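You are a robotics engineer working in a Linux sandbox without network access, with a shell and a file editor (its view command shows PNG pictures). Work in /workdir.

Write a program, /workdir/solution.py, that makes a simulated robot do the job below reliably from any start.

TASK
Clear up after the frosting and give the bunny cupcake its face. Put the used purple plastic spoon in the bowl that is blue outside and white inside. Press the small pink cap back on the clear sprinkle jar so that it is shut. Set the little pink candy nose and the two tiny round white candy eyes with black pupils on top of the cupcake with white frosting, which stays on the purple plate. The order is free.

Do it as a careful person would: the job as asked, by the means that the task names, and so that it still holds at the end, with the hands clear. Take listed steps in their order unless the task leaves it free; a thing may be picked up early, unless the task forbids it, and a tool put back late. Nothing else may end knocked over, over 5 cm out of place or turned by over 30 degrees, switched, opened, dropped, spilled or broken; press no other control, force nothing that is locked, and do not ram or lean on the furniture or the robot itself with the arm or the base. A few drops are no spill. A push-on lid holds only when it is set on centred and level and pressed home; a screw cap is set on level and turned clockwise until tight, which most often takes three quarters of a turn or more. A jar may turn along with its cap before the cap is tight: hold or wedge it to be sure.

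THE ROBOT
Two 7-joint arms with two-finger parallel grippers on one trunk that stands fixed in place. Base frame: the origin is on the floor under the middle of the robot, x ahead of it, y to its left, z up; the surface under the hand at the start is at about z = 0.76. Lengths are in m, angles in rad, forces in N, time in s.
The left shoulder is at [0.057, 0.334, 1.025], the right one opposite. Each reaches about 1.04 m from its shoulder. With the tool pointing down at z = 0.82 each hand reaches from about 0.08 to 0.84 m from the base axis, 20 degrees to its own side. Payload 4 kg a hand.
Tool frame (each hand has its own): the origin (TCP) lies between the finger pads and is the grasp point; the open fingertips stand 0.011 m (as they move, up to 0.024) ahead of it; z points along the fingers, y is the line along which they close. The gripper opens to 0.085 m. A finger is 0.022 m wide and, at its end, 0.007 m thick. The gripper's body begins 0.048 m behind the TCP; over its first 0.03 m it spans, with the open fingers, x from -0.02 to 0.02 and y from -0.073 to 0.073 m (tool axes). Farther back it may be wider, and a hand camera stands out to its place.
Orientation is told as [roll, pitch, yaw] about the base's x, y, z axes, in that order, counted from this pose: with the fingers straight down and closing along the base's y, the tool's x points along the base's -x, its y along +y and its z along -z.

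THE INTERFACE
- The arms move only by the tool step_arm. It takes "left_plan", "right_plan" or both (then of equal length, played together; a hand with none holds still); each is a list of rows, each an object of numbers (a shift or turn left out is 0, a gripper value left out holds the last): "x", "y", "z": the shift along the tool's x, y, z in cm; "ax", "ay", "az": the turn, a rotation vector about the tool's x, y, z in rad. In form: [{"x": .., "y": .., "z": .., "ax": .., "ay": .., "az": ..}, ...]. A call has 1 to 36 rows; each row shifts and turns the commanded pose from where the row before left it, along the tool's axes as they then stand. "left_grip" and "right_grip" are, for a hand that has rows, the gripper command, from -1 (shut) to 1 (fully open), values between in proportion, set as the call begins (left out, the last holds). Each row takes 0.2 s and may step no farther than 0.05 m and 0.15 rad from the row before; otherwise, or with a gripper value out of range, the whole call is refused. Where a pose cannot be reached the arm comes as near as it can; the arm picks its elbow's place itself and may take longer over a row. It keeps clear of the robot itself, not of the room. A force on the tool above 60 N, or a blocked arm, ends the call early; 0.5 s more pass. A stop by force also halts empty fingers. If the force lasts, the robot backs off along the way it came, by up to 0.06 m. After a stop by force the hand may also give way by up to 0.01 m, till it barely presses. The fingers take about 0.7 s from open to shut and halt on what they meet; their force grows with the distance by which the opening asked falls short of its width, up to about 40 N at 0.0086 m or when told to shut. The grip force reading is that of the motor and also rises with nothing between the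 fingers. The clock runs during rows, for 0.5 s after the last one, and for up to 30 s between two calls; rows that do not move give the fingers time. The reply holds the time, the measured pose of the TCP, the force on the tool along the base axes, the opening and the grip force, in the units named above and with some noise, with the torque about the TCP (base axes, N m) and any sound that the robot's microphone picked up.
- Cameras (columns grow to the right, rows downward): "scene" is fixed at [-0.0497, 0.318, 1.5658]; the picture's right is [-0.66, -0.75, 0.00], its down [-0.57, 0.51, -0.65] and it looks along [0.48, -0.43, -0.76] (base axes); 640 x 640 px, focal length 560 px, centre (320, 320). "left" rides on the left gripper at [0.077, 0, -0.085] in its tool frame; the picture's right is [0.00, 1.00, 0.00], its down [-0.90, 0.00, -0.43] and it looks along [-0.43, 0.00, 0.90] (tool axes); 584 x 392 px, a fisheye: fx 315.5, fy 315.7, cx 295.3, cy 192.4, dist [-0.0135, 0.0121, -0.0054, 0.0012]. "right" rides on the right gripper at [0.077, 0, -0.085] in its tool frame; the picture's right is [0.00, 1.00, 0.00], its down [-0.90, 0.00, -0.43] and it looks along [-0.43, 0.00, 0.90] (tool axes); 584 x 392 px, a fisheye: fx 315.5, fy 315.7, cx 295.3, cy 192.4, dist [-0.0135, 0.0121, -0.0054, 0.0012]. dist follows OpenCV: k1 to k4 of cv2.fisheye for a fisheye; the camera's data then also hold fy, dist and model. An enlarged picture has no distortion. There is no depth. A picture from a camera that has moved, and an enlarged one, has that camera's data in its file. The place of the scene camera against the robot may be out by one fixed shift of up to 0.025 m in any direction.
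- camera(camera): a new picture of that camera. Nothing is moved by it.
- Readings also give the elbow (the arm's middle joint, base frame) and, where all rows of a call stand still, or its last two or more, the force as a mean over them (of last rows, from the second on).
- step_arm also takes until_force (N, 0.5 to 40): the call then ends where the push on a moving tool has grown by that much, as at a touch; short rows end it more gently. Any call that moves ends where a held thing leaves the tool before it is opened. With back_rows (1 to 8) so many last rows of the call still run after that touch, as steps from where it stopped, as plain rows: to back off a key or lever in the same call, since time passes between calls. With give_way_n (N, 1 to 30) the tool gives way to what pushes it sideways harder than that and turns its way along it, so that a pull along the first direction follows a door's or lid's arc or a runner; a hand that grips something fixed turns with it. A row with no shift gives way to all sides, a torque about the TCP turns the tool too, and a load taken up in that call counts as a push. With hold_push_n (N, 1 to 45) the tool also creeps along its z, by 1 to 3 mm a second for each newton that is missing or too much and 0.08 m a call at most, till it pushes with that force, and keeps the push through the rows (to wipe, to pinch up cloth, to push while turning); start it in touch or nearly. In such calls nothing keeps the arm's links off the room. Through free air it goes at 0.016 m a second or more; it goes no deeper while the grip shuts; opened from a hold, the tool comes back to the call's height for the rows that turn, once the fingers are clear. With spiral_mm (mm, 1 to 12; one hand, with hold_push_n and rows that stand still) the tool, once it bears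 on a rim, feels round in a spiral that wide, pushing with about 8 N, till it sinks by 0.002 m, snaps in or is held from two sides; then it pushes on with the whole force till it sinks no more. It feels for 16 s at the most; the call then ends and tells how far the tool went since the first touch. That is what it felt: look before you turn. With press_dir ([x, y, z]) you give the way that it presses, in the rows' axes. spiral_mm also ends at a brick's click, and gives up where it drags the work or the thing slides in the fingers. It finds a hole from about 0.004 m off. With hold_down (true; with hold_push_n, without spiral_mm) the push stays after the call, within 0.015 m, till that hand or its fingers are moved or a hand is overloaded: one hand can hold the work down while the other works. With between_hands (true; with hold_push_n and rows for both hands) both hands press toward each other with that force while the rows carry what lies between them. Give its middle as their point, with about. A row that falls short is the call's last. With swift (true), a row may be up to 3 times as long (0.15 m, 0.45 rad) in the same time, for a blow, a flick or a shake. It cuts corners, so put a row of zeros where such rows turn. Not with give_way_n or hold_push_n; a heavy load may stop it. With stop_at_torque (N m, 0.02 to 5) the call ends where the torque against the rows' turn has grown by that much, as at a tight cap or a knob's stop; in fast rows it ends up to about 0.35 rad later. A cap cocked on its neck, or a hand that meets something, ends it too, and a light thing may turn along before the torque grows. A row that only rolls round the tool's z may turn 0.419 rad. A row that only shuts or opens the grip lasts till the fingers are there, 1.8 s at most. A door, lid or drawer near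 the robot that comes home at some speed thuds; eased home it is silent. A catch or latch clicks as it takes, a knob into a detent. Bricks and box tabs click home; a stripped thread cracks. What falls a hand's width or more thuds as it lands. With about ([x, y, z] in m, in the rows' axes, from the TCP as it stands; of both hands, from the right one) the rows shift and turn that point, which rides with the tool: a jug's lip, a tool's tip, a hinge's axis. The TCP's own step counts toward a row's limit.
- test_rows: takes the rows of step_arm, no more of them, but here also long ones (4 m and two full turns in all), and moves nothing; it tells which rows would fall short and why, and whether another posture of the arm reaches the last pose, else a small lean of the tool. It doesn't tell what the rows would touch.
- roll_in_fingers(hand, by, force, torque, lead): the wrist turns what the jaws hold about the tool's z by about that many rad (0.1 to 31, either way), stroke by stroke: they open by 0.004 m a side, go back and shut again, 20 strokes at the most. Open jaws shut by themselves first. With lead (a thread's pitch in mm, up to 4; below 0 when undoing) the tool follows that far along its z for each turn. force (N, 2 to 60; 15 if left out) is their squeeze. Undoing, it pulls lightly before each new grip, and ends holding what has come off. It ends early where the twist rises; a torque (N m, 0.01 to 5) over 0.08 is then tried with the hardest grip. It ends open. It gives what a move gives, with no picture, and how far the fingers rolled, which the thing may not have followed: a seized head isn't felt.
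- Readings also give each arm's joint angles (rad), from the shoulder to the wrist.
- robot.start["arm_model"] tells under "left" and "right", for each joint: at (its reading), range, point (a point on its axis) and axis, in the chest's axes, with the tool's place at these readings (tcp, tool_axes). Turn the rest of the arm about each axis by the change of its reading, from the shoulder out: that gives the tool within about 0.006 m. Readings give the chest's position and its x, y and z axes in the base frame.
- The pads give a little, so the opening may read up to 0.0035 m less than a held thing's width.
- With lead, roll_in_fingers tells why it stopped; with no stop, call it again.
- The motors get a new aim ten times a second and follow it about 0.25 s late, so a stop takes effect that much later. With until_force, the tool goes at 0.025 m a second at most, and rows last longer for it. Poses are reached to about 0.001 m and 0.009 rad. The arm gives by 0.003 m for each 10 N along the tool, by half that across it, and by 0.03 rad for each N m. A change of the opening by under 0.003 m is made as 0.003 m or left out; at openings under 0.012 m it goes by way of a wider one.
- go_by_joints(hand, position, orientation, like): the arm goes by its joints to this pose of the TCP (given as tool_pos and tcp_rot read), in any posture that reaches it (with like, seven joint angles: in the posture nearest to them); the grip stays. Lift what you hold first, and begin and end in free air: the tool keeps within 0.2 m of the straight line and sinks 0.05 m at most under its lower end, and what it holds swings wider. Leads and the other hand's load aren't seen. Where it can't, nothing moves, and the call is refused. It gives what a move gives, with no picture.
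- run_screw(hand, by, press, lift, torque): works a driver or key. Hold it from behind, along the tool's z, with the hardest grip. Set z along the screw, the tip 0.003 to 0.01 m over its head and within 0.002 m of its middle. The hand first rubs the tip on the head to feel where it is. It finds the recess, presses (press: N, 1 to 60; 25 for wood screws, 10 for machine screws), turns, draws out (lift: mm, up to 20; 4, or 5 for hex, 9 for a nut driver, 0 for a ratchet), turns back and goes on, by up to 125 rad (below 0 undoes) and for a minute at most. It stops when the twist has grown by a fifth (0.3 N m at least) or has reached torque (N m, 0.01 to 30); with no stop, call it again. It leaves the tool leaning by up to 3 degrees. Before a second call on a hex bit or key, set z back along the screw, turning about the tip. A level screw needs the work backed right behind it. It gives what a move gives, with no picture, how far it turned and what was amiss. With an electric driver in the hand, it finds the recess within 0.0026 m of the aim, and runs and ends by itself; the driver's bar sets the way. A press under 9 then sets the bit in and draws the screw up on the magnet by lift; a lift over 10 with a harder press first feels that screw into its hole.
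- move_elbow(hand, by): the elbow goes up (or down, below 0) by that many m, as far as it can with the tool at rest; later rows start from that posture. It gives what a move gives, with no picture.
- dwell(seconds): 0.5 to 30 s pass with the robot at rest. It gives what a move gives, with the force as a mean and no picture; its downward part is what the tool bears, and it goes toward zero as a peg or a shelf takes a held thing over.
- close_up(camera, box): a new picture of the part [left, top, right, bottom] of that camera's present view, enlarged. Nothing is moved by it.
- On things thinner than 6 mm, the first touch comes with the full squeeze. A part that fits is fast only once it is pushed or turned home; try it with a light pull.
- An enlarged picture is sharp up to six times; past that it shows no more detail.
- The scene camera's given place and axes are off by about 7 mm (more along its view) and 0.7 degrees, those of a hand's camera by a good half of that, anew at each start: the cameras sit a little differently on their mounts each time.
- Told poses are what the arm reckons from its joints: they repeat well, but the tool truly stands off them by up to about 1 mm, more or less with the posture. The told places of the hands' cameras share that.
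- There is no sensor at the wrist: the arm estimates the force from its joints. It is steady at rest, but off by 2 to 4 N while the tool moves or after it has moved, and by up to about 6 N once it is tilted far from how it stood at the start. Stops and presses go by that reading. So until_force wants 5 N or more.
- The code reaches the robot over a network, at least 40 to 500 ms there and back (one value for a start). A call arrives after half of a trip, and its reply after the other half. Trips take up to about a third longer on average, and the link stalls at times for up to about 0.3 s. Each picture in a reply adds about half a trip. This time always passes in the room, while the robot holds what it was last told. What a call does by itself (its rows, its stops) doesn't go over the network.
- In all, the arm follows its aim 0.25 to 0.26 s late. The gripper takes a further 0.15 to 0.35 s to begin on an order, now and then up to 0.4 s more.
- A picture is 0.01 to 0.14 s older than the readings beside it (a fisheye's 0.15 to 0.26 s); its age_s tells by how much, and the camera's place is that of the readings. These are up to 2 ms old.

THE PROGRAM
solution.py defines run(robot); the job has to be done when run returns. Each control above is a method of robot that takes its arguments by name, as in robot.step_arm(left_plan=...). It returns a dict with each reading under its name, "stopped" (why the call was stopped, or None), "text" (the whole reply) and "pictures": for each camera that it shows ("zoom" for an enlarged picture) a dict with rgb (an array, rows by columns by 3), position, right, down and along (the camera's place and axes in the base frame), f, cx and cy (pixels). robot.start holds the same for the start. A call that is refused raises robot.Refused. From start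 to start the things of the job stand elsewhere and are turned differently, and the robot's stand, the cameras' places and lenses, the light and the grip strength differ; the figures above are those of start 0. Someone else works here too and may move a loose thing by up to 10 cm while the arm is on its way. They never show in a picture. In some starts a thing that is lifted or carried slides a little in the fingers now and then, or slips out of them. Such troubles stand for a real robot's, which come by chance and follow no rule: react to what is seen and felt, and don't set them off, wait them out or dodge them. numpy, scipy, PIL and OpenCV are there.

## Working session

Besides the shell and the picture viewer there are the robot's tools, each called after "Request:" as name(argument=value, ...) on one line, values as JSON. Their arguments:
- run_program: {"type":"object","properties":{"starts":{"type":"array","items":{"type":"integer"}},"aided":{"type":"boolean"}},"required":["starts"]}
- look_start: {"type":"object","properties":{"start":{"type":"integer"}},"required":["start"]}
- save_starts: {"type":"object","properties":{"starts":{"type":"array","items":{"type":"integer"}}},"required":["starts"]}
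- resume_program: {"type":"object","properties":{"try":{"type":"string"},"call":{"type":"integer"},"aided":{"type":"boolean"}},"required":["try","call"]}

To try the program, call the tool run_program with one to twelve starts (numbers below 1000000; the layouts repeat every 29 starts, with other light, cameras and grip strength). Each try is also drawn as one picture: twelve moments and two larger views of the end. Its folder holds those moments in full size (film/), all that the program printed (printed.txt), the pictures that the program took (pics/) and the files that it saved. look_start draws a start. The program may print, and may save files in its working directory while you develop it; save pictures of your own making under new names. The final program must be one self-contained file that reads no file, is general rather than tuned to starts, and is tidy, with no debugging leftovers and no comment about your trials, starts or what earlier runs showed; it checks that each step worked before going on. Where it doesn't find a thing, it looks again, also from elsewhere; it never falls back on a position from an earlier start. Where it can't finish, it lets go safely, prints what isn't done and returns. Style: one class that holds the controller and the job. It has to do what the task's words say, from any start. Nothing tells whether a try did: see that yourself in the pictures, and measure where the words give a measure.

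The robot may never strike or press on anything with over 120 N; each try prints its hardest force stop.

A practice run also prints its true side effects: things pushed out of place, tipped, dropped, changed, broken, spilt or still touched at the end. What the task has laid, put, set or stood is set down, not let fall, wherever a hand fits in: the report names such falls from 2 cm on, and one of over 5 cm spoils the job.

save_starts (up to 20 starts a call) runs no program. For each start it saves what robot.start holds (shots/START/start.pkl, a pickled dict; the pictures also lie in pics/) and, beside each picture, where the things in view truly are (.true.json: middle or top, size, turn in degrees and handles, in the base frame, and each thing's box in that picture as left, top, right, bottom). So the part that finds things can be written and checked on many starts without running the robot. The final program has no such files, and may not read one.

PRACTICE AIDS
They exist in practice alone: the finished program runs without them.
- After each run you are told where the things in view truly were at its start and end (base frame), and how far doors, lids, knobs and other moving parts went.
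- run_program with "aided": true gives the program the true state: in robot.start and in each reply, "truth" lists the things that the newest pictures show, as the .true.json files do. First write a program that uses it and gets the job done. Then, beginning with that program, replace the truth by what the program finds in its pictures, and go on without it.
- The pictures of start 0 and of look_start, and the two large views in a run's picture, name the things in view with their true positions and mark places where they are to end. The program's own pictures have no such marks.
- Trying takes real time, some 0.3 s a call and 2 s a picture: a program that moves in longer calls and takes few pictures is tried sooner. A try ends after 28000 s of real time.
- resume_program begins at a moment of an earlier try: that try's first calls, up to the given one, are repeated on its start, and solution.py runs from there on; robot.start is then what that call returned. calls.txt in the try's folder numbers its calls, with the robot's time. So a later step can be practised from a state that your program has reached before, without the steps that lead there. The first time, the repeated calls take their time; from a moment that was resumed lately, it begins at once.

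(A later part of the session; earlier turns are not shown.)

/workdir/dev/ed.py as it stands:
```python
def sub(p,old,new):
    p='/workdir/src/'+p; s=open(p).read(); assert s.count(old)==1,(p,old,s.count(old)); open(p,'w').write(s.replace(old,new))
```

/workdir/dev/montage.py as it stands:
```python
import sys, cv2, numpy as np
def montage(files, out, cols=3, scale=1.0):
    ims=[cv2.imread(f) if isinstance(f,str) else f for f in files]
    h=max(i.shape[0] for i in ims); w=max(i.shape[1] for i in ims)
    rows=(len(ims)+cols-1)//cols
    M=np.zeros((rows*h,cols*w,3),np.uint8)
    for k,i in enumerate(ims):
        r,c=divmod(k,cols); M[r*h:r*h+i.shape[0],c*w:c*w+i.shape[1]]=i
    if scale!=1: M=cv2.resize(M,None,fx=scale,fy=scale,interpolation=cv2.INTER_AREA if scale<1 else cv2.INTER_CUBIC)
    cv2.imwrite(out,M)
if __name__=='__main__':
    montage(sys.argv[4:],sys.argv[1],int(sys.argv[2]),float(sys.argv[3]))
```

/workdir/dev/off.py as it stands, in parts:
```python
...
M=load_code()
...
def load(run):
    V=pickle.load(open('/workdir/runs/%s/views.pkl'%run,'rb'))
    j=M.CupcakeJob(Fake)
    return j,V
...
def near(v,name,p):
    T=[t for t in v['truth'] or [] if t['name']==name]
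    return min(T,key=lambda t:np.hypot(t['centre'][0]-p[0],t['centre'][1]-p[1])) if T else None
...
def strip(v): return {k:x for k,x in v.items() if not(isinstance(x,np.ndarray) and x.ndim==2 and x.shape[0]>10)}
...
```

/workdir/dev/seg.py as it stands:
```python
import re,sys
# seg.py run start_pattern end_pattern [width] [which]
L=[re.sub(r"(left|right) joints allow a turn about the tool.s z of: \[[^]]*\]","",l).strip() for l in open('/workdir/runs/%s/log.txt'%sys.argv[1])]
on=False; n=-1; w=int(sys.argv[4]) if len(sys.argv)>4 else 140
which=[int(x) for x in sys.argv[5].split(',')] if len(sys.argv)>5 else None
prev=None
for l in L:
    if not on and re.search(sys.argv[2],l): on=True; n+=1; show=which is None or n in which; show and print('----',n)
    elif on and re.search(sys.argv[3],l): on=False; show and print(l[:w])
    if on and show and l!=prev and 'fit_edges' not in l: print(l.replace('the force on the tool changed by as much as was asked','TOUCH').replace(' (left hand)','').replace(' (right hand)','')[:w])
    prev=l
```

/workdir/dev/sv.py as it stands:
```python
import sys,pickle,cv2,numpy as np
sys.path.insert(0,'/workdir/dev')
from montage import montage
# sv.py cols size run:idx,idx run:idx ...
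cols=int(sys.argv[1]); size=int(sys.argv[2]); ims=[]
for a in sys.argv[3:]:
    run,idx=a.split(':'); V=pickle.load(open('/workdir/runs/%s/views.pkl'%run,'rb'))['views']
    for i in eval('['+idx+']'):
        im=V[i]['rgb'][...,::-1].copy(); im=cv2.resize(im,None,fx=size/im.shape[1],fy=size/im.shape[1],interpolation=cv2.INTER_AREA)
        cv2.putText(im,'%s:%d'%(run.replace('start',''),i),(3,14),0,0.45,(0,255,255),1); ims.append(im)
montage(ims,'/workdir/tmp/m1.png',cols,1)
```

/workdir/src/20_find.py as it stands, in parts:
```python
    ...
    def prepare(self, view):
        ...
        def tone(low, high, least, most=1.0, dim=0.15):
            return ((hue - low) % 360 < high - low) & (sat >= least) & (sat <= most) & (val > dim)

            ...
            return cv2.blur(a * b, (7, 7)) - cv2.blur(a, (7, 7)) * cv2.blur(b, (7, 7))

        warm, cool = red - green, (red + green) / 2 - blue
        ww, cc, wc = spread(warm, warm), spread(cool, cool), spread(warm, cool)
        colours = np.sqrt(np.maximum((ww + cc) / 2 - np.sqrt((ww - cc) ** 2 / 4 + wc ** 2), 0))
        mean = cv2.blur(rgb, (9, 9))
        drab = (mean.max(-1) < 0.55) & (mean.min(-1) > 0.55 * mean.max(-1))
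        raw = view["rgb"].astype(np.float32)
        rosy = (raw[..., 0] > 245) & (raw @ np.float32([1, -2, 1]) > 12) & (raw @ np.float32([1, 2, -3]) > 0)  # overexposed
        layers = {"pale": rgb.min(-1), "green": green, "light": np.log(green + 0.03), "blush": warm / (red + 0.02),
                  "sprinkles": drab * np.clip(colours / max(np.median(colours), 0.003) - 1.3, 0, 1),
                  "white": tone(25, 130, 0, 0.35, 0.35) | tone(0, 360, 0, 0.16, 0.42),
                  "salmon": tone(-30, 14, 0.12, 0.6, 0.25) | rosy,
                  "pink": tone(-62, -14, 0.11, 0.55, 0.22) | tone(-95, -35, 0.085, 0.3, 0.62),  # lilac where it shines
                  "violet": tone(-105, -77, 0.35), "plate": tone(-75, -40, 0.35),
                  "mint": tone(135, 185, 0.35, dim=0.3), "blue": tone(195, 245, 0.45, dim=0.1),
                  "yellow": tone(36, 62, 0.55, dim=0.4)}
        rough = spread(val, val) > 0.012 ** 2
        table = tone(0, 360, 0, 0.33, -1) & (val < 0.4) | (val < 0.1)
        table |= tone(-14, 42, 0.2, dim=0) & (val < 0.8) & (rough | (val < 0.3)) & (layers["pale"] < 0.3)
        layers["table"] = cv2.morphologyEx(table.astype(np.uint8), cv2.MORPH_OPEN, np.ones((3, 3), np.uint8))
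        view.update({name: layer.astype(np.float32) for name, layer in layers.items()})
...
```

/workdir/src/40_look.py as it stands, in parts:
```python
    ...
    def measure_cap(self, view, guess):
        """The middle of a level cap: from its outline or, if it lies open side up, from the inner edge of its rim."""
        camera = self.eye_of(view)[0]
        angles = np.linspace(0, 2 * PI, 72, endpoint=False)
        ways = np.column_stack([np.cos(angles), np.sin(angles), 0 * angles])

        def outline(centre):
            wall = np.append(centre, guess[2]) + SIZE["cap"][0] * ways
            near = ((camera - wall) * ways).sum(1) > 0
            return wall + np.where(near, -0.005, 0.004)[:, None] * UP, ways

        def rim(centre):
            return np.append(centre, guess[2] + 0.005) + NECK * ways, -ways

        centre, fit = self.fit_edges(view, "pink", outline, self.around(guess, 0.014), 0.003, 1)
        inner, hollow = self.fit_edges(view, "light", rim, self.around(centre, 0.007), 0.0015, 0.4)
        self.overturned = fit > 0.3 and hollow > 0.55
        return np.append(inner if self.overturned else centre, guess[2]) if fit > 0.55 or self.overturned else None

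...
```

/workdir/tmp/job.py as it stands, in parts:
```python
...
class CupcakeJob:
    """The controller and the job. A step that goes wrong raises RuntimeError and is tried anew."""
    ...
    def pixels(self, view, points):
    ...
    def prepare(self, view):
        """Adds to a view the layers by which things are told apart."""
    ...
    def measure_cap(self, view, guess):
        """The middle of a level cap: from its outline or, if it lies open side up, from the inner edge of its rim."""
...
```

```bash
cd /workdir/dev; python3 sv.py 3 400 031_start72:18,19,20; python3 seg.py 031_start70 "> pick (left|right) eye" "!! RuntimeError the eye is not seen|< read_face" 150 0,1 | grep -v -E "best_pose|> measure|amount"
```

```text
---- 0
> pick right eye [0.4763 -0.1972 0.7620]
#91 r t167.4 n11 [0.4751 -0.1969 0.8321] F [0.7, 0.0, 0.8] w 0.0171 g0.1
#92 r t169.2 n6 [0.4759 -0.1963 0.8175] F [1.1, 0.1, 3.5] w 0.0171 g0.0
#93 VIEW 32
< candies ([0.4763 -0.1975 0.7620]) ERR[eye] mm [-0.7 -1.5] z 0.762 tilt 0 cpu0.0
< measure [0.4763 -0.1975 0.7620] ERR[eye] mm [-0.7 -1.5] z 0.762 tilt 0 cpu0.1
> grasp right eye [0.4758 -0.1968 0.7842 3.7493 0.0000] 0.0078
#94 r t171.0 n5 [0.4757 -0.1969 0.7940] F [1.3, 0.4, 2.2] w 0.0171 g0.2
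#95 r t172.4 n4 [0.4757 -0.1970 0.7911] F [1.9, -0.2, 2.2] w 0.0171 g0.0
#96 r t175.1 n20 [0.4760 -0.1960 0.7843] F [-0.1, -0.3, 3.0] w 0.0171 g0.0 stopped in row 10: TOUCH; the commanded pose now
#97 r t176.8 n4 [0.4761 -0.1963 0.7843] F [0.0, -0.1, 2.8] w 0.0084 g0.0
#98 r t179.4 n10 [0.4761 -0.1967 0.8176] F [0.3, 0.3, 0.1] w 0.0084 g0.0
#99 VIEW 33
< candies ([0.4759 -0.1970 0.7620]) ERR[eye] mm [-1.1 -2. ] z 0.762 tilt 0 cpu0.0
< measure [0.4759 -0.1970 0.7620] ERR[eye] mm [-1.1 -2. ] z 0.762 tilt 0 cpu0.1
> lose
> grasp right eye [0.4754 -0.1962 0.7842 3.7493 0.0000] 0.0077
#100 r t181.2 n5 [0.4750 -0.1957 0.7936] F [1.6, 0.6, 1.7] w 0.0185 g0.2
#101 r t182.6 n4 [0.4760 -0.1967 0.7915] F [0.9, 0.6, 1.2] w 0.0185 g0.1
#102 r t185.3 n20 [0.4763 -0.1967 0.7839] F [1.6, 0.3, 1.9] w 0.0185 g0.0 stopped in row 11: TOUCH; the commanded pose now
#103 r t187.0 n4 [0.4763 -0.1967 0.7841] F [1.1, 0.9, 1.7] w 0.0080 g2.7
#104 r t189.6 n10 [0.4755 -0.1966 0.8171] F [0.4, 0.8, -1.1] w 0.0080 g2.5
#105 VIEW 34
< candies () cpu0.0
< measure None  cpu0.2
> check_load
> bring_over right cupcake 0.0180
#106 r t195.3 n23 [0.3563 -0.0609 0.8672] F [1.7, 1.0, 0.8] w 0.0080 g2.9
#107 r t197.1 n6 [0.3563 -0.0604 0.8545] F [0.6, -0.1, 1.0] w 0.0080 g2.9
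#108 VIEW 35
< measure [0.3535 -0.0790 0.8020] ERR[cupcake] mm [ 1.5 -4. ] z 0.789 tilt None cpu0.1
> check_load
#109 r t199.3 n7 [0.3563 -0.0609 0.8367] F [-0.3, 0.0, 1.1] w 0.0080 g2.4
> lose
> let_go right 0.0140 0.0200
#110 r t201.2 n4 [0.3563 -0.0609 0.8367] F [0.6, -0.7, 0.1] w 0.0136 g0.0
#111 r t203.0 n6 [0.3566 -0.0609 0.8567] F [1.5, 0.6, 0.0] w 0.0136 g0.0
> read_face right
> find cupcake right
> peer right cupcake [0.3519 -0.0764 0.8020] 0.0000
#112 r t205.1 n7 [0.3168 -0.0481 0.8695] F [1.0, 1.2, -0.3] w 0.0847 g0.0
#113 VIEW 36
< measure [0.3516 -0.0757 0.8020] ERR[cupcake] mm [-0.4 -0.7] z 0.789 tilt None cpu0.0
#114 VIEW 37
< candies ([0.3735 -0.0747 0.8120]) ERR[nose] mm [-1.5 -0.7] z 0.811 tilt 14 cpu0.1
< candies ([0.3559 -0.0614 0.8120]) ERR[eye] mm [-1.1 -0.4] z 0.812 tilt 4 cpu0.1
< read_face None {'nose': 1, 'eye': 1} cpu0.7
---- 1
> pick left eye [0.4833 0.0293 0.7620]
#119 l t219.6 n9 [0.4837 0.0303 0.8176] F [-1.2, 1.7, 0.3] w 0.0171 g0.1
#120 VIEW 40
< candies ([0.4839 0.0297 0.7620]) ERR[eye] mm [ 0.9 -1.3] z 0.762 tilt 0 cpu0.0
< measure [0.4839 0.0297 0.7620] ERR[eye] mm [ 0.9 -1.3] z 0.762 tilt 0 cpu0.2
> grasp left eye [0.4838 0.0305 0.7842 3.2213 0.0000] 0.0078
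#121 l t221.4 n5 [0.4842 0.0304 0.7941] F [-0.9, 1.6, 0.6] w 0.0171 g0.0
#122 l t222.8 n4 [0.4844 0.0300 0.7911] F [-1.7, 0.5, 0.9] w 0.0171 g0.1
#123 l t225.8 n20 [0.4843 0.0311 0.7843] F [-0.4, 0.7, 0.1] w 0.0171 g0.1 stopped in row 12: TOUCH; the commanded pose now l
#124 l t227.6 n4 [0.4843 0.0311 0.7843] F [-0.4, 0.5, -0.2] w 0.0084 g0.2
#125 l t230.2 n10 [0.4846 0.0300 0.8172] F [-0.9, 0.6, -0.3] w 0.0084 g0.2
#126 VIEW 41
< candies () cpu0.0
< measure None  cpu0.2
> check_load
> bring_over left cupcake 0.0180
#127 l t235.2 n20 [0.3561 -0.0891 0.8672] F [-1.2, 2.1, -0.9] w 0.0084 g0.0
#128 l t237.0 n6 [0.3568 -0.0903 0.8553] F [-2.2, 1.9, 1.5] w 0.0084 g0.1
#129 VIEW 42
< measure [0.3534 -0.0761 0.8020] ERR[cupcake] mm [ 1.4 -1.1] z 0.789 tilt None cpu0.1
> check_load
#130 l t239.2 n7 [0.3567 -0.0899 0.8364] F [0.9, 1.2, 1.9] w 0.0084 g0.1
> lose
> let_go left 0.0144 0.0200
#131 l t240.8 n4 [0.3566 -0.0900 0.8363] F [1.0, 1.3, 1.1] w 0.0143 g0.1
#132 l t242.5 n6 [0.3565 -0.0906 0.8563] F [-0.5, 1.9, -2.2] w 0.0143 g0.1
> read_face left
> find cupcake left
> peer left cupcake [0.3516 -0.0757 0.8020] 0.0000
#133 l t244.6 n7 [0.3220 -0.1087 0.8699] F [0.2, 2.2, 1.2] w 0.0851 g0.1
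#134 VIEW 43
< measure [0.3537 -0.0770 0.8020] ERR[cupcake] mm [ 1.7 -2. ] z 0.789 tilt None cpu0.0
#135 VIEW 44
< candies ([0.3760 -0.0759 0.8120]) ERR[nose] mm [ 1.  -1.9] z 0.811 tilt 14 cpu0.1
< candies ([0.3584 -0.0632 0.8120]) ERR[eye] mm [ 1.4 -2.2] z 0.812 tilt 4 cpu0.0
< read_face None {'nose': 1, 'eye': 1} cpu0.7
```

View /workdir/tmp/m1.png

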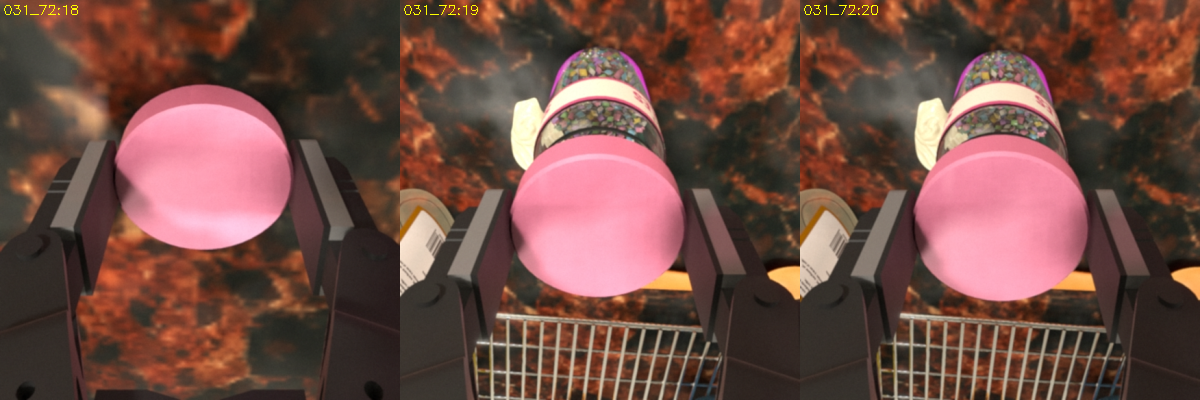

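```bash
cd /workdir/dev; cat t_cap6.py; cat > t_cap7.py <<'EOF'
from off import *
run=sys.argv[1]
D=pickle.load(open('/workdir/runs/%s/views.pkl'%run,'rb'))
j=M.CupcakeJob(Fake); j.mount,j.gain=D['mount'],D['gain']
ims=[]
for i in map(int,sys.argv[2].split(',')):
    v=j.prepare(dict(D['views'][i]))
    a=np.ascontiguousarray(v['rgb'][...,::-1]); b=a.copy(); b[v['pink']>0.5]=(0,255,0)
    gain=j.gain[v['hand']]; rgb=np.minimum(v['rgb']*gain/255,gain.min()).astype(np.float32); h=cv2.cvtColor(rgb,cv2.COLOR_RGB2HSV)
    n=a.shape[0]
    print(i,gain,[np.round(h[int(n*y),n//2],2) for y in (0.36,0.38,0.4,0.45,0.55,0.65,0.7)])
    ims.append(cv2.resize(np.vstack([a,b]),(400,800)))
cv2.imwrite('/workdir/tmp/m1.png',np.hstack(ims))
EOF
python3 t_cap7.py 031_start72 17,19,20; grep -n "fit_edges" ../runs/031_start72/log.txt | head -20
```

```text
from off import *
import os
for run in sys.argv[1:]:
    f='/workdir/runs/%s/views.pkl'%run
    if not os.path.exists(f): continue
    D=pickle.load(open(f,'rb'))
    if not isinstance(D,dict) or 'gain' not in D: continue
    j=M.CupcakeJob(Fake); j.mount,j.gain=D['mount'],D['gain']
    V=[j.prepare(dict(v)) for v in D['views'][:10]]
    T=truth(V,'jar cap')
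    if not T or T[0]['centre'][2]>0.8: continue
    c=np.array(T[0]['centre'])
    out=[]
    for i,v in enumerate(V):
        rgb,seen=j.unroll(v,j.grid(j.around(c,0.015),0.002,c[2]+0.004))
        if seen.mean()>0.9 and j.apart(v['position'],c)<0.25:
            m=np.median(rgb[seen],0)*j.gain[v['hand']]/255
            h,s,val=cv2.cvtColor(np.float32([[np.minimum(m,j.gain[v['hand']].min())]]),cv2.COLOR_RGB2HSV)[0,0]
            out.append('%3.0f/%.2f/%.2f'%(h,s,val))
    pts=j.grid(M.AREA,0.002,0.766); sc=j.score_cap(V,pts); d=np.linalg.norm((pts-c)[...,:2],axis=-1)
    print(run,'score %.2f other %.2f'%(sc[d<0.02].max(),sc[d>0.05].max()),' '.join(out))
17 [0.89952153 0.97916667 1.15337423] [array([3.0e+02, 1.7e-01, 9.0e-01], dtype=float32), array([3.0e+02, 1.9e-01, 9.0e-01], dtype=float32), array([3.0e+02, 2.3e-01, 9.0e-01], dtype=float32), array([3.0553e+02, 2.7000e-01, 9.0000e-01], dtype=float32), array([3.0011e+02, 2.5000e-01, 9.0000e-01], dtype=float32), array([2.9773e+02, 1.0000e-01, 9.0000e-01], dtype=float32), array([16.83,  0.57,  0.31], dtype=float32)]
19 [0.89952153 0.97916667 1.15337423] [array([327.79,   0.4 ,   0.9 ], dtype=float32), array([326.86,   0.4 ,   0.89], dtype=float32), array([312.09,   0.32,   0.9 ], dtype=float32), array([320.38,   0.37,   0.9 ], dtype=float32), array([3.1212e+02, 3.0000e-01, 9.0000e-01], dtype=float32), array([2.9828e+02, 2.6000e-01, 9.0000e-01], dtype=float32), array([3.0e+02, 2.2e-01, 9.0e-01], dtype=float32)]
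20 [0.89952153 0.97916667 1.15337423] [array([330.85,   0.42,   0.84], dtype=float32), array([317.73,   0.32,   0.9 ], dtype=float32), array([322.38,   0.38,   0.89], dtype=float32), array([321.98,   0.39,   0.86], dtype=float32), array([319.82,   0.34,   0.89], dtype=float32), array([3.1023e+02, 2.9000e-01, 9.0000e-01], dtype=float32), array([3.0779e+02, 2.8000e-01, 9.0000e-01], dtype=float32)]
49:        < fit_edges ([0.5110 0.3883], 0.9360) cpu0.3
61:        < fit_edges ([0.4303 0.2409], 0.6283) cpu0.1
62:        < fit_edges ([0.4377 0.2339], 0.1328) cpu0.0
71:        < fit_edges ([0.4303 0.2411], 0.9155) cpu0.1
72:        < fit_edges ([0.4380 0.2346], 0.0874) cpu0.0
84:        < fit_edges ([0.4295 0.2419], 0.6300) cpu0.1
85:        < fit_edges ([0.4217 0.2447], 0.0682) cpu0.0
92:      < fit_edges ([0.5114 0.3884], 0.9229) cpu0.1
95:        < fit_edges ([0.5116 0.3882], 0.5641) cpu0.1
96:        < fit_edges ([0.5049 0.3881], 0.0543) cpu0.0
106:      < fit_edges ([0.5113 0.3901], 0.9189) cpu0.1
109:        < fit_edges ([0.5113 0.3895], 0.5004) cpu0.1
110:        < fit_edges ([0.5058 0.3854], 0.0743) cpu0.0
134:        < fit_edges ([0.5116 0.3897], 0.8890) cpu0.3
146:        < fit_edges ([0.4312 0.2401], 0.9981) cpu0.1
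147:        < fit_edges ([0.4283 0.2476], 0.1399) cpu0.0
156:        < fit_edges ([0.4309 0.2405], 0.8973) cpu0.1
157:        < fit_edges ([0.4394 0.2466], 0.1071) cpu0.0
169:        < fit_edges ([0.4295 0.2397], 0.5934) cpu0.1
170:        < fit_edges ([0.4342 0.2336], 0.0934) cpu0.0
```

View /workdir/tmp/m1.png

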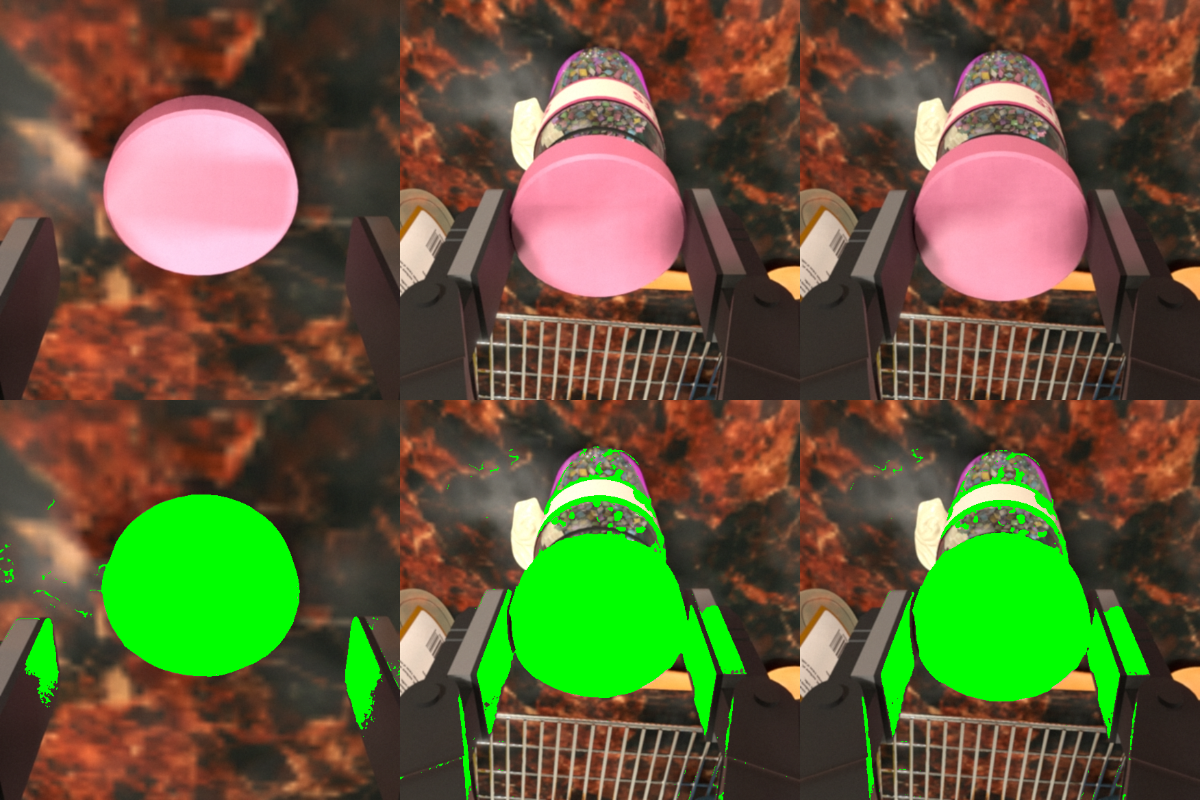

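```bash
cd /workdir/dev; cat > mk_caps.py <<'EOF'
from off import *
import os
rows=[]
for run in [r for r in sorted(os.listdir('/workdir/runs')) if r[:3] in sys.argv[1].split(',')]:
    f='/workdir/runs/%s/views.pkl'%run
    if not os.path.exists(f): continue
    D=pickle.load(open(f,'rb'))
    if not isinstance(D,dict) or 'gain' not in D: continue
    for i,v in enumerate(D['views']):
        if 'dist' in v or not v['truth'] or 'shut_jar' not in v['tag']: continue
        t=near(v,'jar cap',[0,0])
        if t is None: continue
        held=v['load'] and v['load']['kind']=='cap'
        if held or (t['centre'][2]<0.77 and v['tag'].endswith('measure') and np.linalg.norm(np.array(t['centre'])-v['position'])<0.3 and 'cap' not in 'x'):
            v=strip(v); v['truth']=[t]
            rows.append((run,i,v,D['mount'],D['gain']))
pickle.dump(rows,open('/workdir/tmp/caps.pkl','wb')); print(len(rows))
EOF
rm /workdir/tmp/faces.pkl; python3 mk_caps.py 026,027,028,029,031
cat > t_cap8.py <<'EOF'
from off import *
rows=pickle.load(open('/workdir/tmp/caps.pkl','rb'))
j=M.CupcakeJob(Fake); R=[]
base=j.fit_edges
def spy(*a):
    o=base(*a); j.fits.append(o); return o
j.fit_edges=spy
for run,i,v,j.mount,j.gain in rows:
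    t=v['truth'][0]; held=bool(v['load']); v=j.prepare(dict(v))
    g=v['tool'][0]+v['tool'][1]@v['load']['at'] if held else np.append(np.array(t['centre'][:2])+0.002,0.765)
    px=j.pixels(v,g); 
    if not held and np.abs(px-v['rgb'].shape[0]/2).max()>0.25*v['rgb'].shape[0]: continue
    j.fits=[]; j.measure_cap(v,g); c,fit=j.fits[0]
    e=v['tool'][1].T@np.append(c-t['centre'][:2],0)*1000
    R.append((run,i,held,fit,e[0],e[1],t.get('tilt') or 0,(t['centre'][2]-g[2])*1000))
for held in (True,False):
    L=sorted([r for r in R if r[2]==held],key=lambda r:r[3])
    print('held',held,len(L),'fit pct',np.round(np.percentile([r[3] for r in L],[0,5,25,50,75]),2),'err mean',np.round(np.mean([r[4:6] for r in L],0),2),'sd',np.round(np.std([r[4:6] for r in L],0),2))
    for r in L[:8]: print('  ',r[0],r[1],'fit %.2f e %.1f %.1f tilt %d dz %.1f'%r[3:])
    print('   tilted:',[(r[0][4:],r[1],round(r[3],2),r[6]) for r in L if 6<r[6]][:12])
EOF
python3 t_cap8.py
```

```text
212
held True 104 fit pct [0.5  0.61 0.68 0.73 0.76] err mean [-0.75  0.61] sd [0.92 0.58]
   031_start72 20 fit 0.50 e -3.4 -0.7 tilt 3 dz 0.7
   031_start72 19 fit 0.56 e -2.2 -0.9 tilt 0 dz 0.0
   031_start1172 44 fit 0.57 e 1.8 -1.2 tilt 3 dz -4.7
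   031_start72 27 fit 0.59 e -0.6 1.2 tilt 0 dz 0.2
   031_start72 28 fit 0.60 e -0.2 -0.4 tilt 0 dz -0.0
   027_start18 19 fit 0.60 e -2.5 0.9 tilt 0 dz 1.1
   031_start76 28 fit 0.62 e -1.6 0.7 tilt 0 dz 0.3
   031_start72 18 fit 0.63 e -0.9 -0.5 tilt 0 dz -0.2
   tilted: []
held False 95 fit pct [0.4  0.87 0.93 0.98 1.  ] err mean [-0.92  0.68] sd [0.47 0.44]
   031_start75 16 fit 0.40 e -1.1 1.2 tilt 0 dz 0.0
   031_start74 16 fit 0.48 e -0.7 0.7 tilt 0 dz 0.0
   031_start72 16 fit 0.63 e -0.9 -0.3 tilt 0 dz 0.0
   031_start75 18 fit 0.65 e -1.1 -0.1 tilt 0 dz 0.0
   026_start6 16 fit 0.87 e -1.6 0.9 tilt 0 dz 0.0
   029_start61 17 fit 0.87 e -0.5 0.8 tilt 0 dz 0.0
   031_start71 16 fit 0.89 e -0.4 0.6 tilt 0 dz 0.0
   026_start2 16 fit 0.89 e -0.6 -0.1 tilt 0 dz 0.0
   tilted: []
```

```bash
cd /workdir/dev; cat > t_cap9.py <<'EOF'
from off import *
rows=pickle.load(open('/workdir/tmp/caps.pkl','rb'))
j=M.CupcakeJob(Fake); ims=[]
want=[a.split(':') for a in sys.argv[2:]]
for run,i,v,j.mount,j.gain in rows:
    if [run[9:],str(i)] not in want: continue
    v=j.prepare(dict(v))
    a=np.ascontiguousarray(v['rgb'][...,::-1]); b=np.uint8(255*np.clip(v[sys.argv[1]],0,1))[...,None].repeat(3,2)
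    gain=j.gain[v['hand']]; rgb=np.minimum(v['rgb']*gain/255,gain.min()).astype(np.float32); h=cv2.cvtColor(rgb,cv2.COLOR_RGB2HSV)
    n=a.shape[0]
    print(run,i,np.round(gain,2),[(v['rgb'][int(n*y),n//2].tolist(),np.round(h[int(n*y),n//2],2).tolist()) for y in (0.4,0.55)])
    im=cv2.resize(np.vstack([a,b]),(240,480)); cv2.putText(im,'%s:%d'%(run[9:],i),(2,14),0,0.5,(255,255,0),1); ims.append(im)
while len(ims)%5: ims.append(0*ims[0])
cv2.imwrite('/workdir/tmp/m1.png',np.vstack([np.hstack(ims[k:k+5]) for k in range(0,len(ims),5)]))
EOF
python3 t_cap9.py pink 75:16 74:16 72:16 75:18 1172:44 18:19 76:28 6:16 58:19 62:19 2>&1 | sed 's/0000[0-9]*//g; s/9999[0-9]*//g'
```

```text
026_start6 16 [0.86 1.03 1.16] [([255, 174, 183], [310.989990234375, 0.18, 0.86]), ([253, 174, 183], [308.80999755859375, 0.18, 0.85])]
027_start18 19 [0.95 1.   1.05] [([249, 155, 185], [330.9700012207031, 0.34, 0.93]), ([241, 151, 179], [331.4100036621094, 0.34, 0.8])]
029_start58 19 [0.96 1.   1.04] [([234, 171, 201], [319.2799987792969, 0.23, 0.87]), ([232, 176, 205], [314.3, 0.20, 0.87])]
029_start62 19 [0.94 1.   1.07] [([164, 86, 102], [339.6400146484375, 0.44, 0.61]), ([191, 117, 135], [333.760009765625, 0.34, 0.70])]
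031_start1172 44 [0.96 0.99 1.05] [([238, 171, 201], [317.4100036621094, 0.25, 0.8]), ([234, 151, 177], [330.6, 0.34, 0.87])]
031_start72 16 [0.9  0.98 1.15] [([253, 222, 249], [291.010009765625, 0.05, 0.8]), ([255, 226, 255], [300.0, 0.03, 0.8])]
031_start74 16 [0.89 0.99 1.15] [([254, 232, 252], [180.0, 0.0, 0.88]), ([255, 235, 255], [0.0, 0.0, 0.88])]
031_start75 16 [0.89 1.   1.15] [([255, 231, 252], [0.0, 0.0, 0.88]), ([254, 233, 254], [180.0, 0.0, 0.88])]
031_start75 18 [0.89 1.   1.15] [([255, 215, 234], [300.0, 0.05, 0.88]), ([253, 211, 232], [293.739990234375, 0.07, 0.88])]
031_start76 28 [0.89 0.99 1.16] [([197, 105, 118], [332.7099914550781, 0.40, 0.68]), ([171, 97, 105], [332.9200134277344, 0.37, 0.6])]
```

View /workdir/tmp/m1.png

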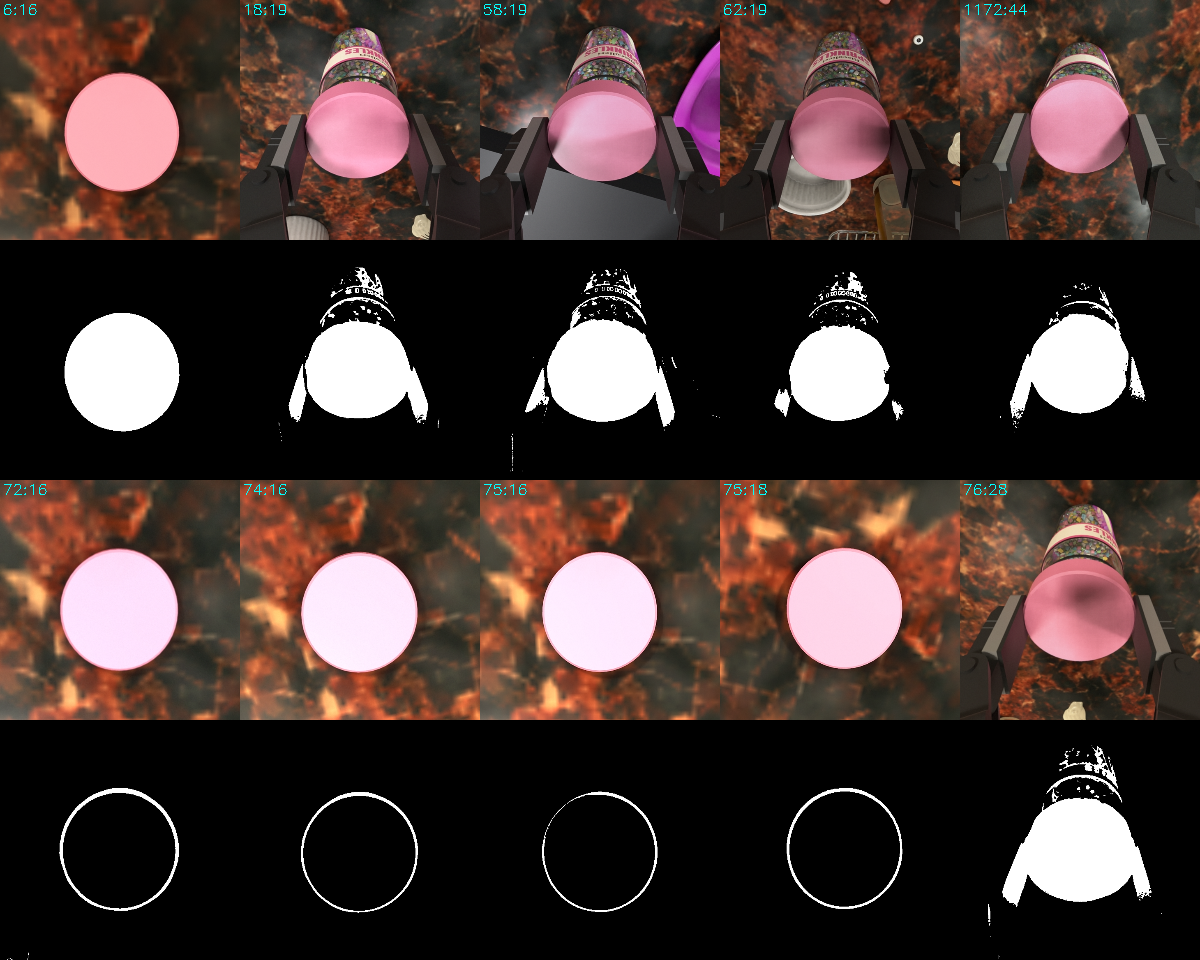

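```bash
cd /workdir/dev; python3 - <<'EOF'
from ed import sub
sub('20_find.py','''        rosy = (raw[..., 0] > 245) & (raw @ np.float32([1, -2, 1]) > 12) & (raw @ np.float32([1, 2, -3]) > 0)  # overexposed
''','''        rosy = (raw > [245, 140, 0]).all(-1) & (raw @ [1, -2, 1] > 12)  # pink that is overexposed
        bluish = raw @ [1, 2, -3] < 0
        pink = tone(-62, -14, 0.11, 0.55) | tone(-95, -35, 0.085, 0.3, 0.62) | rosy & bluish
''')
sub('20_find.py','''tone(-30, 14, 0.12, 0.6, 0.25) | rosy,''','''tone(-30, 14, 0.12, 0.6, 0.25) | rosy & ~bluish,''')
sub('20_find.py','''"pink": tone(-62, -14, 0.11, 0.55, 0.22) | tone(-95, -35, 0.085, 0.3, 0.62),  # lilac where it shines''','''"pink": pink * np.clip((val - 0.25) / 0.2, 0, 1),''')
EOF
python3 t_cap8.py; sed -i 's|(val - 0.25) / 0.2, 0, 1|(val - 0.3) / 0.15, 0, 1|' ../src/20_find.py; python3 t_cap8.py;  sed -i 's|(val - 0.3) / 0.15, 0, 1|(val - 0.25) / 0.3, 0, 1|' ../src/20_find.py; python3 t_cap8.py
```

```text
held True 104 fit pct [0.58 0.7  0.75 0.78 0.82] err mean [-0.8   0.59] sd [0.9 0.6]
   031_start1172 44 fit 0.58 e 1.8 -1.1 tilt 3 dz -4.7
   031_start72 20 fit 0.61 e -3.4 -0.7 tilt 3 dz 0.7
   027_start7 19 fit 0.67 e -1.7 0.3 tilt 0 dz 0.6
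   031_start91 19 fit 0.68 e -2.5 1.9 tilt 0 dz -0.0
   031_start72 28 fit 0.68 e 0.0 0.2 tilt 0 dz -0.0
   031_start72 18 fit 0.70 e -0.8 -0.7 tilt 0 dz -0.2
   031_start72 27 fit 0.70 e -0.3 1.3 tilt 0 dz 0.2
   029_start62 19 fit 0.71 e -1.8 0.4 tilt 0 dz 0.5
   tilted: []
held False 95 fit pct [0.78 0.88 0.92 0.96 0.99] err mean [-0.95  0.65] sd [0.48 0.45]
   029_start61 17 fit 0.78 e -0.1 1.2 tilt 0 dz 0.0
   026_start6 16 fit 0.86 e -1.6 0.9 tilt 0 dz 0.0
   026_start2 16 fit 0.87 e -0.7 -0.1 tilt 0 dz 0.0
   027_start5 16 fit 0.88 e -0.6 0.2 tilt 0 dz 0.0
   031_start71 16 fit 0.88 e -0.5 0.6 tilt 0 dz 0.0
   029_start61 16 fit 0.88 e -0.5 0.8 tilt 0 dz 0.0
   031_start71 17 fit 0.89 e -0.0 0.6 tilt 0 dz 0.0
   031_start103 16 fit 0.89 e -1.8 0.9 tilt 0 dz 0.0
   tilted: []
held True 104 fit pct [0.58 0.7  0.76 0.79 0.83] err mean [-0.8  0.6] sd [0.91 0.59]
   031_start1172 44 fit 0.58 e 1.8 -1.1 tilt 3 dz -4.7
   031_start72 20 fit 0.61 e -3.4 -0.7 tilt 3 dz 0.7
   027_start7 19 fit 0.66 e -1.7 0.3 tilt 0 dz 0.6
   031_start91 19 fit 0.67 e -2.5 2.0 tilt 0 dz -0.0
   031_start72 28 fit 0.68 e 0.1 0.2 tilt 0 dz -0.0
   029_start62 19 fit 0.70 e -1.9 0.4 tilt 0 dz 0.5
   028_start14 20 fit 0.70 e -0.8 0.0 tilt 3 dz 0.2
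   031_start72 18 fit 0.71 e -0.8 -0.7 tilt 0 dz -0.2
   tilted: []
held False 95 fit pct [0.75 0.88 0.91 0.95 0.99] err mean [-0.96  0.63] sd [0.48 0.45]
   029_start61 17 fit 0.75 e -0.1 1.2 tilt 0 dz 0.0
   026_start6 16 fit 0.86 e -1.6 0.9 tilt 0 dz 0.0
   026_start2 16 fit 0.86 e -0.7 -0.1 tilt 0 dz 0.0
   027_start5 16 fit 0.87 e -0.6 0.2 tilt 0 dz 0.0
   029_start61 16 fit 0.88 e -0.5 0.8 tilt 0 dz 0.0
   031_start71 16 fit 0.88 e -0.5 0.6 tilt 0 dz 0.0
   031_start70 17 fit 0.88 e -0.7 -0.6 tilt 0 dz 0.0
   031_start71 17 fit 0.88 e -0.0 0.6 tilt 0 dz 0.0
   tilted: []
held True 104 fit pct [0.56 0.68 0.75 0.78 0.82] err mean [-0.77  0.6 ] sd [0.89 0.6 ]
   031_start1172 44 fit 0.56 e 1.8 -1.1 tilt 3 dz -4.7
   031_start72 20 fit 0.63 e -3.1 -0.9 tilt 3 dz 0.7
   031_start72 28 fit 0.66 e 0.2 0.1 tilt 0 dz -0.0
   027_start7 19 fit 0.66 e -1.7 0.3 tilt 0 dz 0.6
   031_start91 19 fit 0.66 e -2.5 1.9 tilt 0 dz -0.0
   031_start72 27 fit 0.68 e -0.2 1.3 tilt 0 dz 0.2
   029_start62 18 fit 0.69 e -0.9 0.9 tilt 0 dz 0.2
   026_start0 18 fit 0.70 e -1.5 1.8 tilt 1 dz 0.1
   tilted: []
held False 95 fit pct [0.72 0.86 0.89 0.93 0.97] err mean [-0.94  0.63] sd [0.5  0.46]
   029_start61 17 fit 0.72 e -0.1 1.2 tilt 0 dz 0.0
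   026_start2 16 fit 0.84 e -0.2 -0.5 tilt 0 dz 0.0
   029_start62 17 fit 0.85 e -1.0 0.3 tilt 0 dz 0.0
   031_start70 17 fit 0.85 e -0.7 -0.6 tilt 0 dz 0.0
   029_start61 16 fit 0.86 e -0.5 0.8 tilt 0 dz 0.0
   026_start5 79 fit 0.86 e -0.3 0.3 tilt 0 dz 0.0
   026_start6 16 fit 0.86 e -1.6 0.9 tilt 0 dz 0.0
   029_start58 17 fit 0.86 e -1.5 0.5 tilt 0 dz 0.0
   tilted: []
```

```bash
cd /workdir/dev; sed -i 's|(val - 0.25) / 0.3, 0, 1|(val - 0.25) / 0.2, 0, 1|' ../src/20_find.py; python3 - <<'EOF'
from ed import sub
sub('40_look.py','if fit > 0.55 or self.overturned else None','if fit > 0.5 or self.overturned else None')
EOF
python3 t_cap6.py $(ls ../runs | grep -E "^(026|027|029|031)") 2>&1 | cut -c1-60 | sort -k3 | awk '{print $1,$3,$5}' | (head -8; echo; cat | sort -k3 | tail -5)
cat > t_cap10.py <<'EOF'
from off import *
import os
for run in [r for r in sorted(os.listdir('/workdir/runs')) if r[:3] in '020,021,022,023,024,025'.split(',')]:
    f='/workdir/runs/%s/views.pkl'%run
    if not os.path.exists(f): continue
    D=pickle.load(open(f,'rb'))
    if not isinstance(D,dict) or 'gain' not in D: continue
    j=M.CupcakeJob(Fake); j.mount,j.gain=D['mount'],D['gain']
    base=j.fit_edges
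    def spy(*a):
        o=base(*a); j.fits.append(round(o[1],2)); return o
    j.fit_edges=spy
    for i,v in enumerate(D['views']):
        if 'dist' in v or not v['truth']: continue
        t=near(v,'jar cap',[0,0])
        if t is None or (t.get('tilt') or 0)<150 or t['centre'][2]>0.9: continue
        v=j.prepare(dict(v)); g=np.array(t['centre'])
        if np.abs(j.pixels(v,g)-v['rgb'].shape[0]/2).max()>0.25*v['rgb'].shape[0]: continue
        j.fits=[]; r=j.measure_cap(v,g); print(run,i,j.fits,j.overturned,g[2])
EOF
python3 t_cap10.py
```

```text
027_start14 0.79 0.16
027_start5 0.98 0.18
027_start10 0.99 0.11
029_start64 0.99 0.11
031_start73 0.99 0.11
029_start67 0.99 0.14
029_start68 0.99 0.14
027_start15 0.99 0.14

020_start39 20 [np.float32(0.99), np.float32(0.93)] True 0.765
020_start39 21 [np.float32(0.65), np.float32(0.88)] True 0.765
020_start39 22 [np.float32(0.65), np.float32(0.67)] True 0.779
020_start39 23 [np.float32(0.56), np.float32(0.54)] False 0.885
020_start39 25 [np.float32(0.9), np.float32(0.96)] True 0.765
020_start39 26 [np.float32(0.65), np.float32(0.85)] True 0.765
020_start39 27 [np.float32(0.69), np.float32(0.72)] True 0.779
020_start39 28 [np.float32(0.53), np.float32(0.47)] False 0.886
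020_start39 30 [np.float32(0.89), np.float32(0.96)] True 0.765
020_start39 31 [np.float32(0.63), np.float32(0.84)] True 0.765
020_start39 32 [np.float32(0.6), np.float32(0.68)] True 0.779
020_start39 33 [np.float32(0.6), np.float32(0.6)] True 0.885
020_start39 35 [np.float32(0.91), np.float32(0.96)] True 0.765
020_start39 36 [np.float32(0.66), np.float32(0.86)] True 0.765
020_start39 37 [np.float32(0.6), np.float32(0.64)] True 0.779
020_start39 38 [np.float32(0.56), np.float32(0.56)] True 0.885
020_start39 40 [np.float32(0.88), np.float32(0.96)] True 0.765
020_start39 41 [np.float32(0.65), np.float32(0.87)] True 0.765
020_start39 42 [np.float32(0.62), np.float32(0.71)] True 0.779
020_start39 43 [np.float32(0.55), np.float32(0.38)] False 0.887
020_start39 45 [np.float32(0.92), np.float32(0.95)] True 0.765
020_start39 46 [np.float32(0.65), np.float32(0.85)] True 0.765
020_start39 47 [np.float32(0.63), np.float32(0.71)] True 0.779
020_start39 48 [np.float32(0.62), np.float32(0.63)] True 0.887
020_start39 50 [np.float32(0.93), np.float32(0.95)] True 0.765
020_start39 51 [np.float32(0.63), np.float32(0.83)] True 0.765
020_start39 52 [np.float32(0.61), np.float32(0.61)] True 0.779
020_start39 53 [np.float32(0.62), np.float32(0.63)] True 0.886
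020_start39 55 [np.float32(0.89), np.float32(0.96)] True 0.765
020_start39 56 [np.float32(0.65), np.float32(0.87)] True 0.765
020_start39 57 [np.float32(0.66), np.float32(0.65)] True 0.779
021_start39 16 [np.float32(0.94), np.float32(0.94)] True 0.765
021_start39 17 [np.float32(0.64), np.float32(0.83)] True 0.765
021_start39 18 [np.float32(0.46), np.float32(0.65)] True 0.779
021_start39 23 [np.float32(0.93), np.float32(0.95)] True 0.765
021_start39 24 [np.float32(0.62), np.float32(0.9)] True 0.765
021_start39 25 [np.float32(0.49), np.float32(0.57)] True 0.779
```

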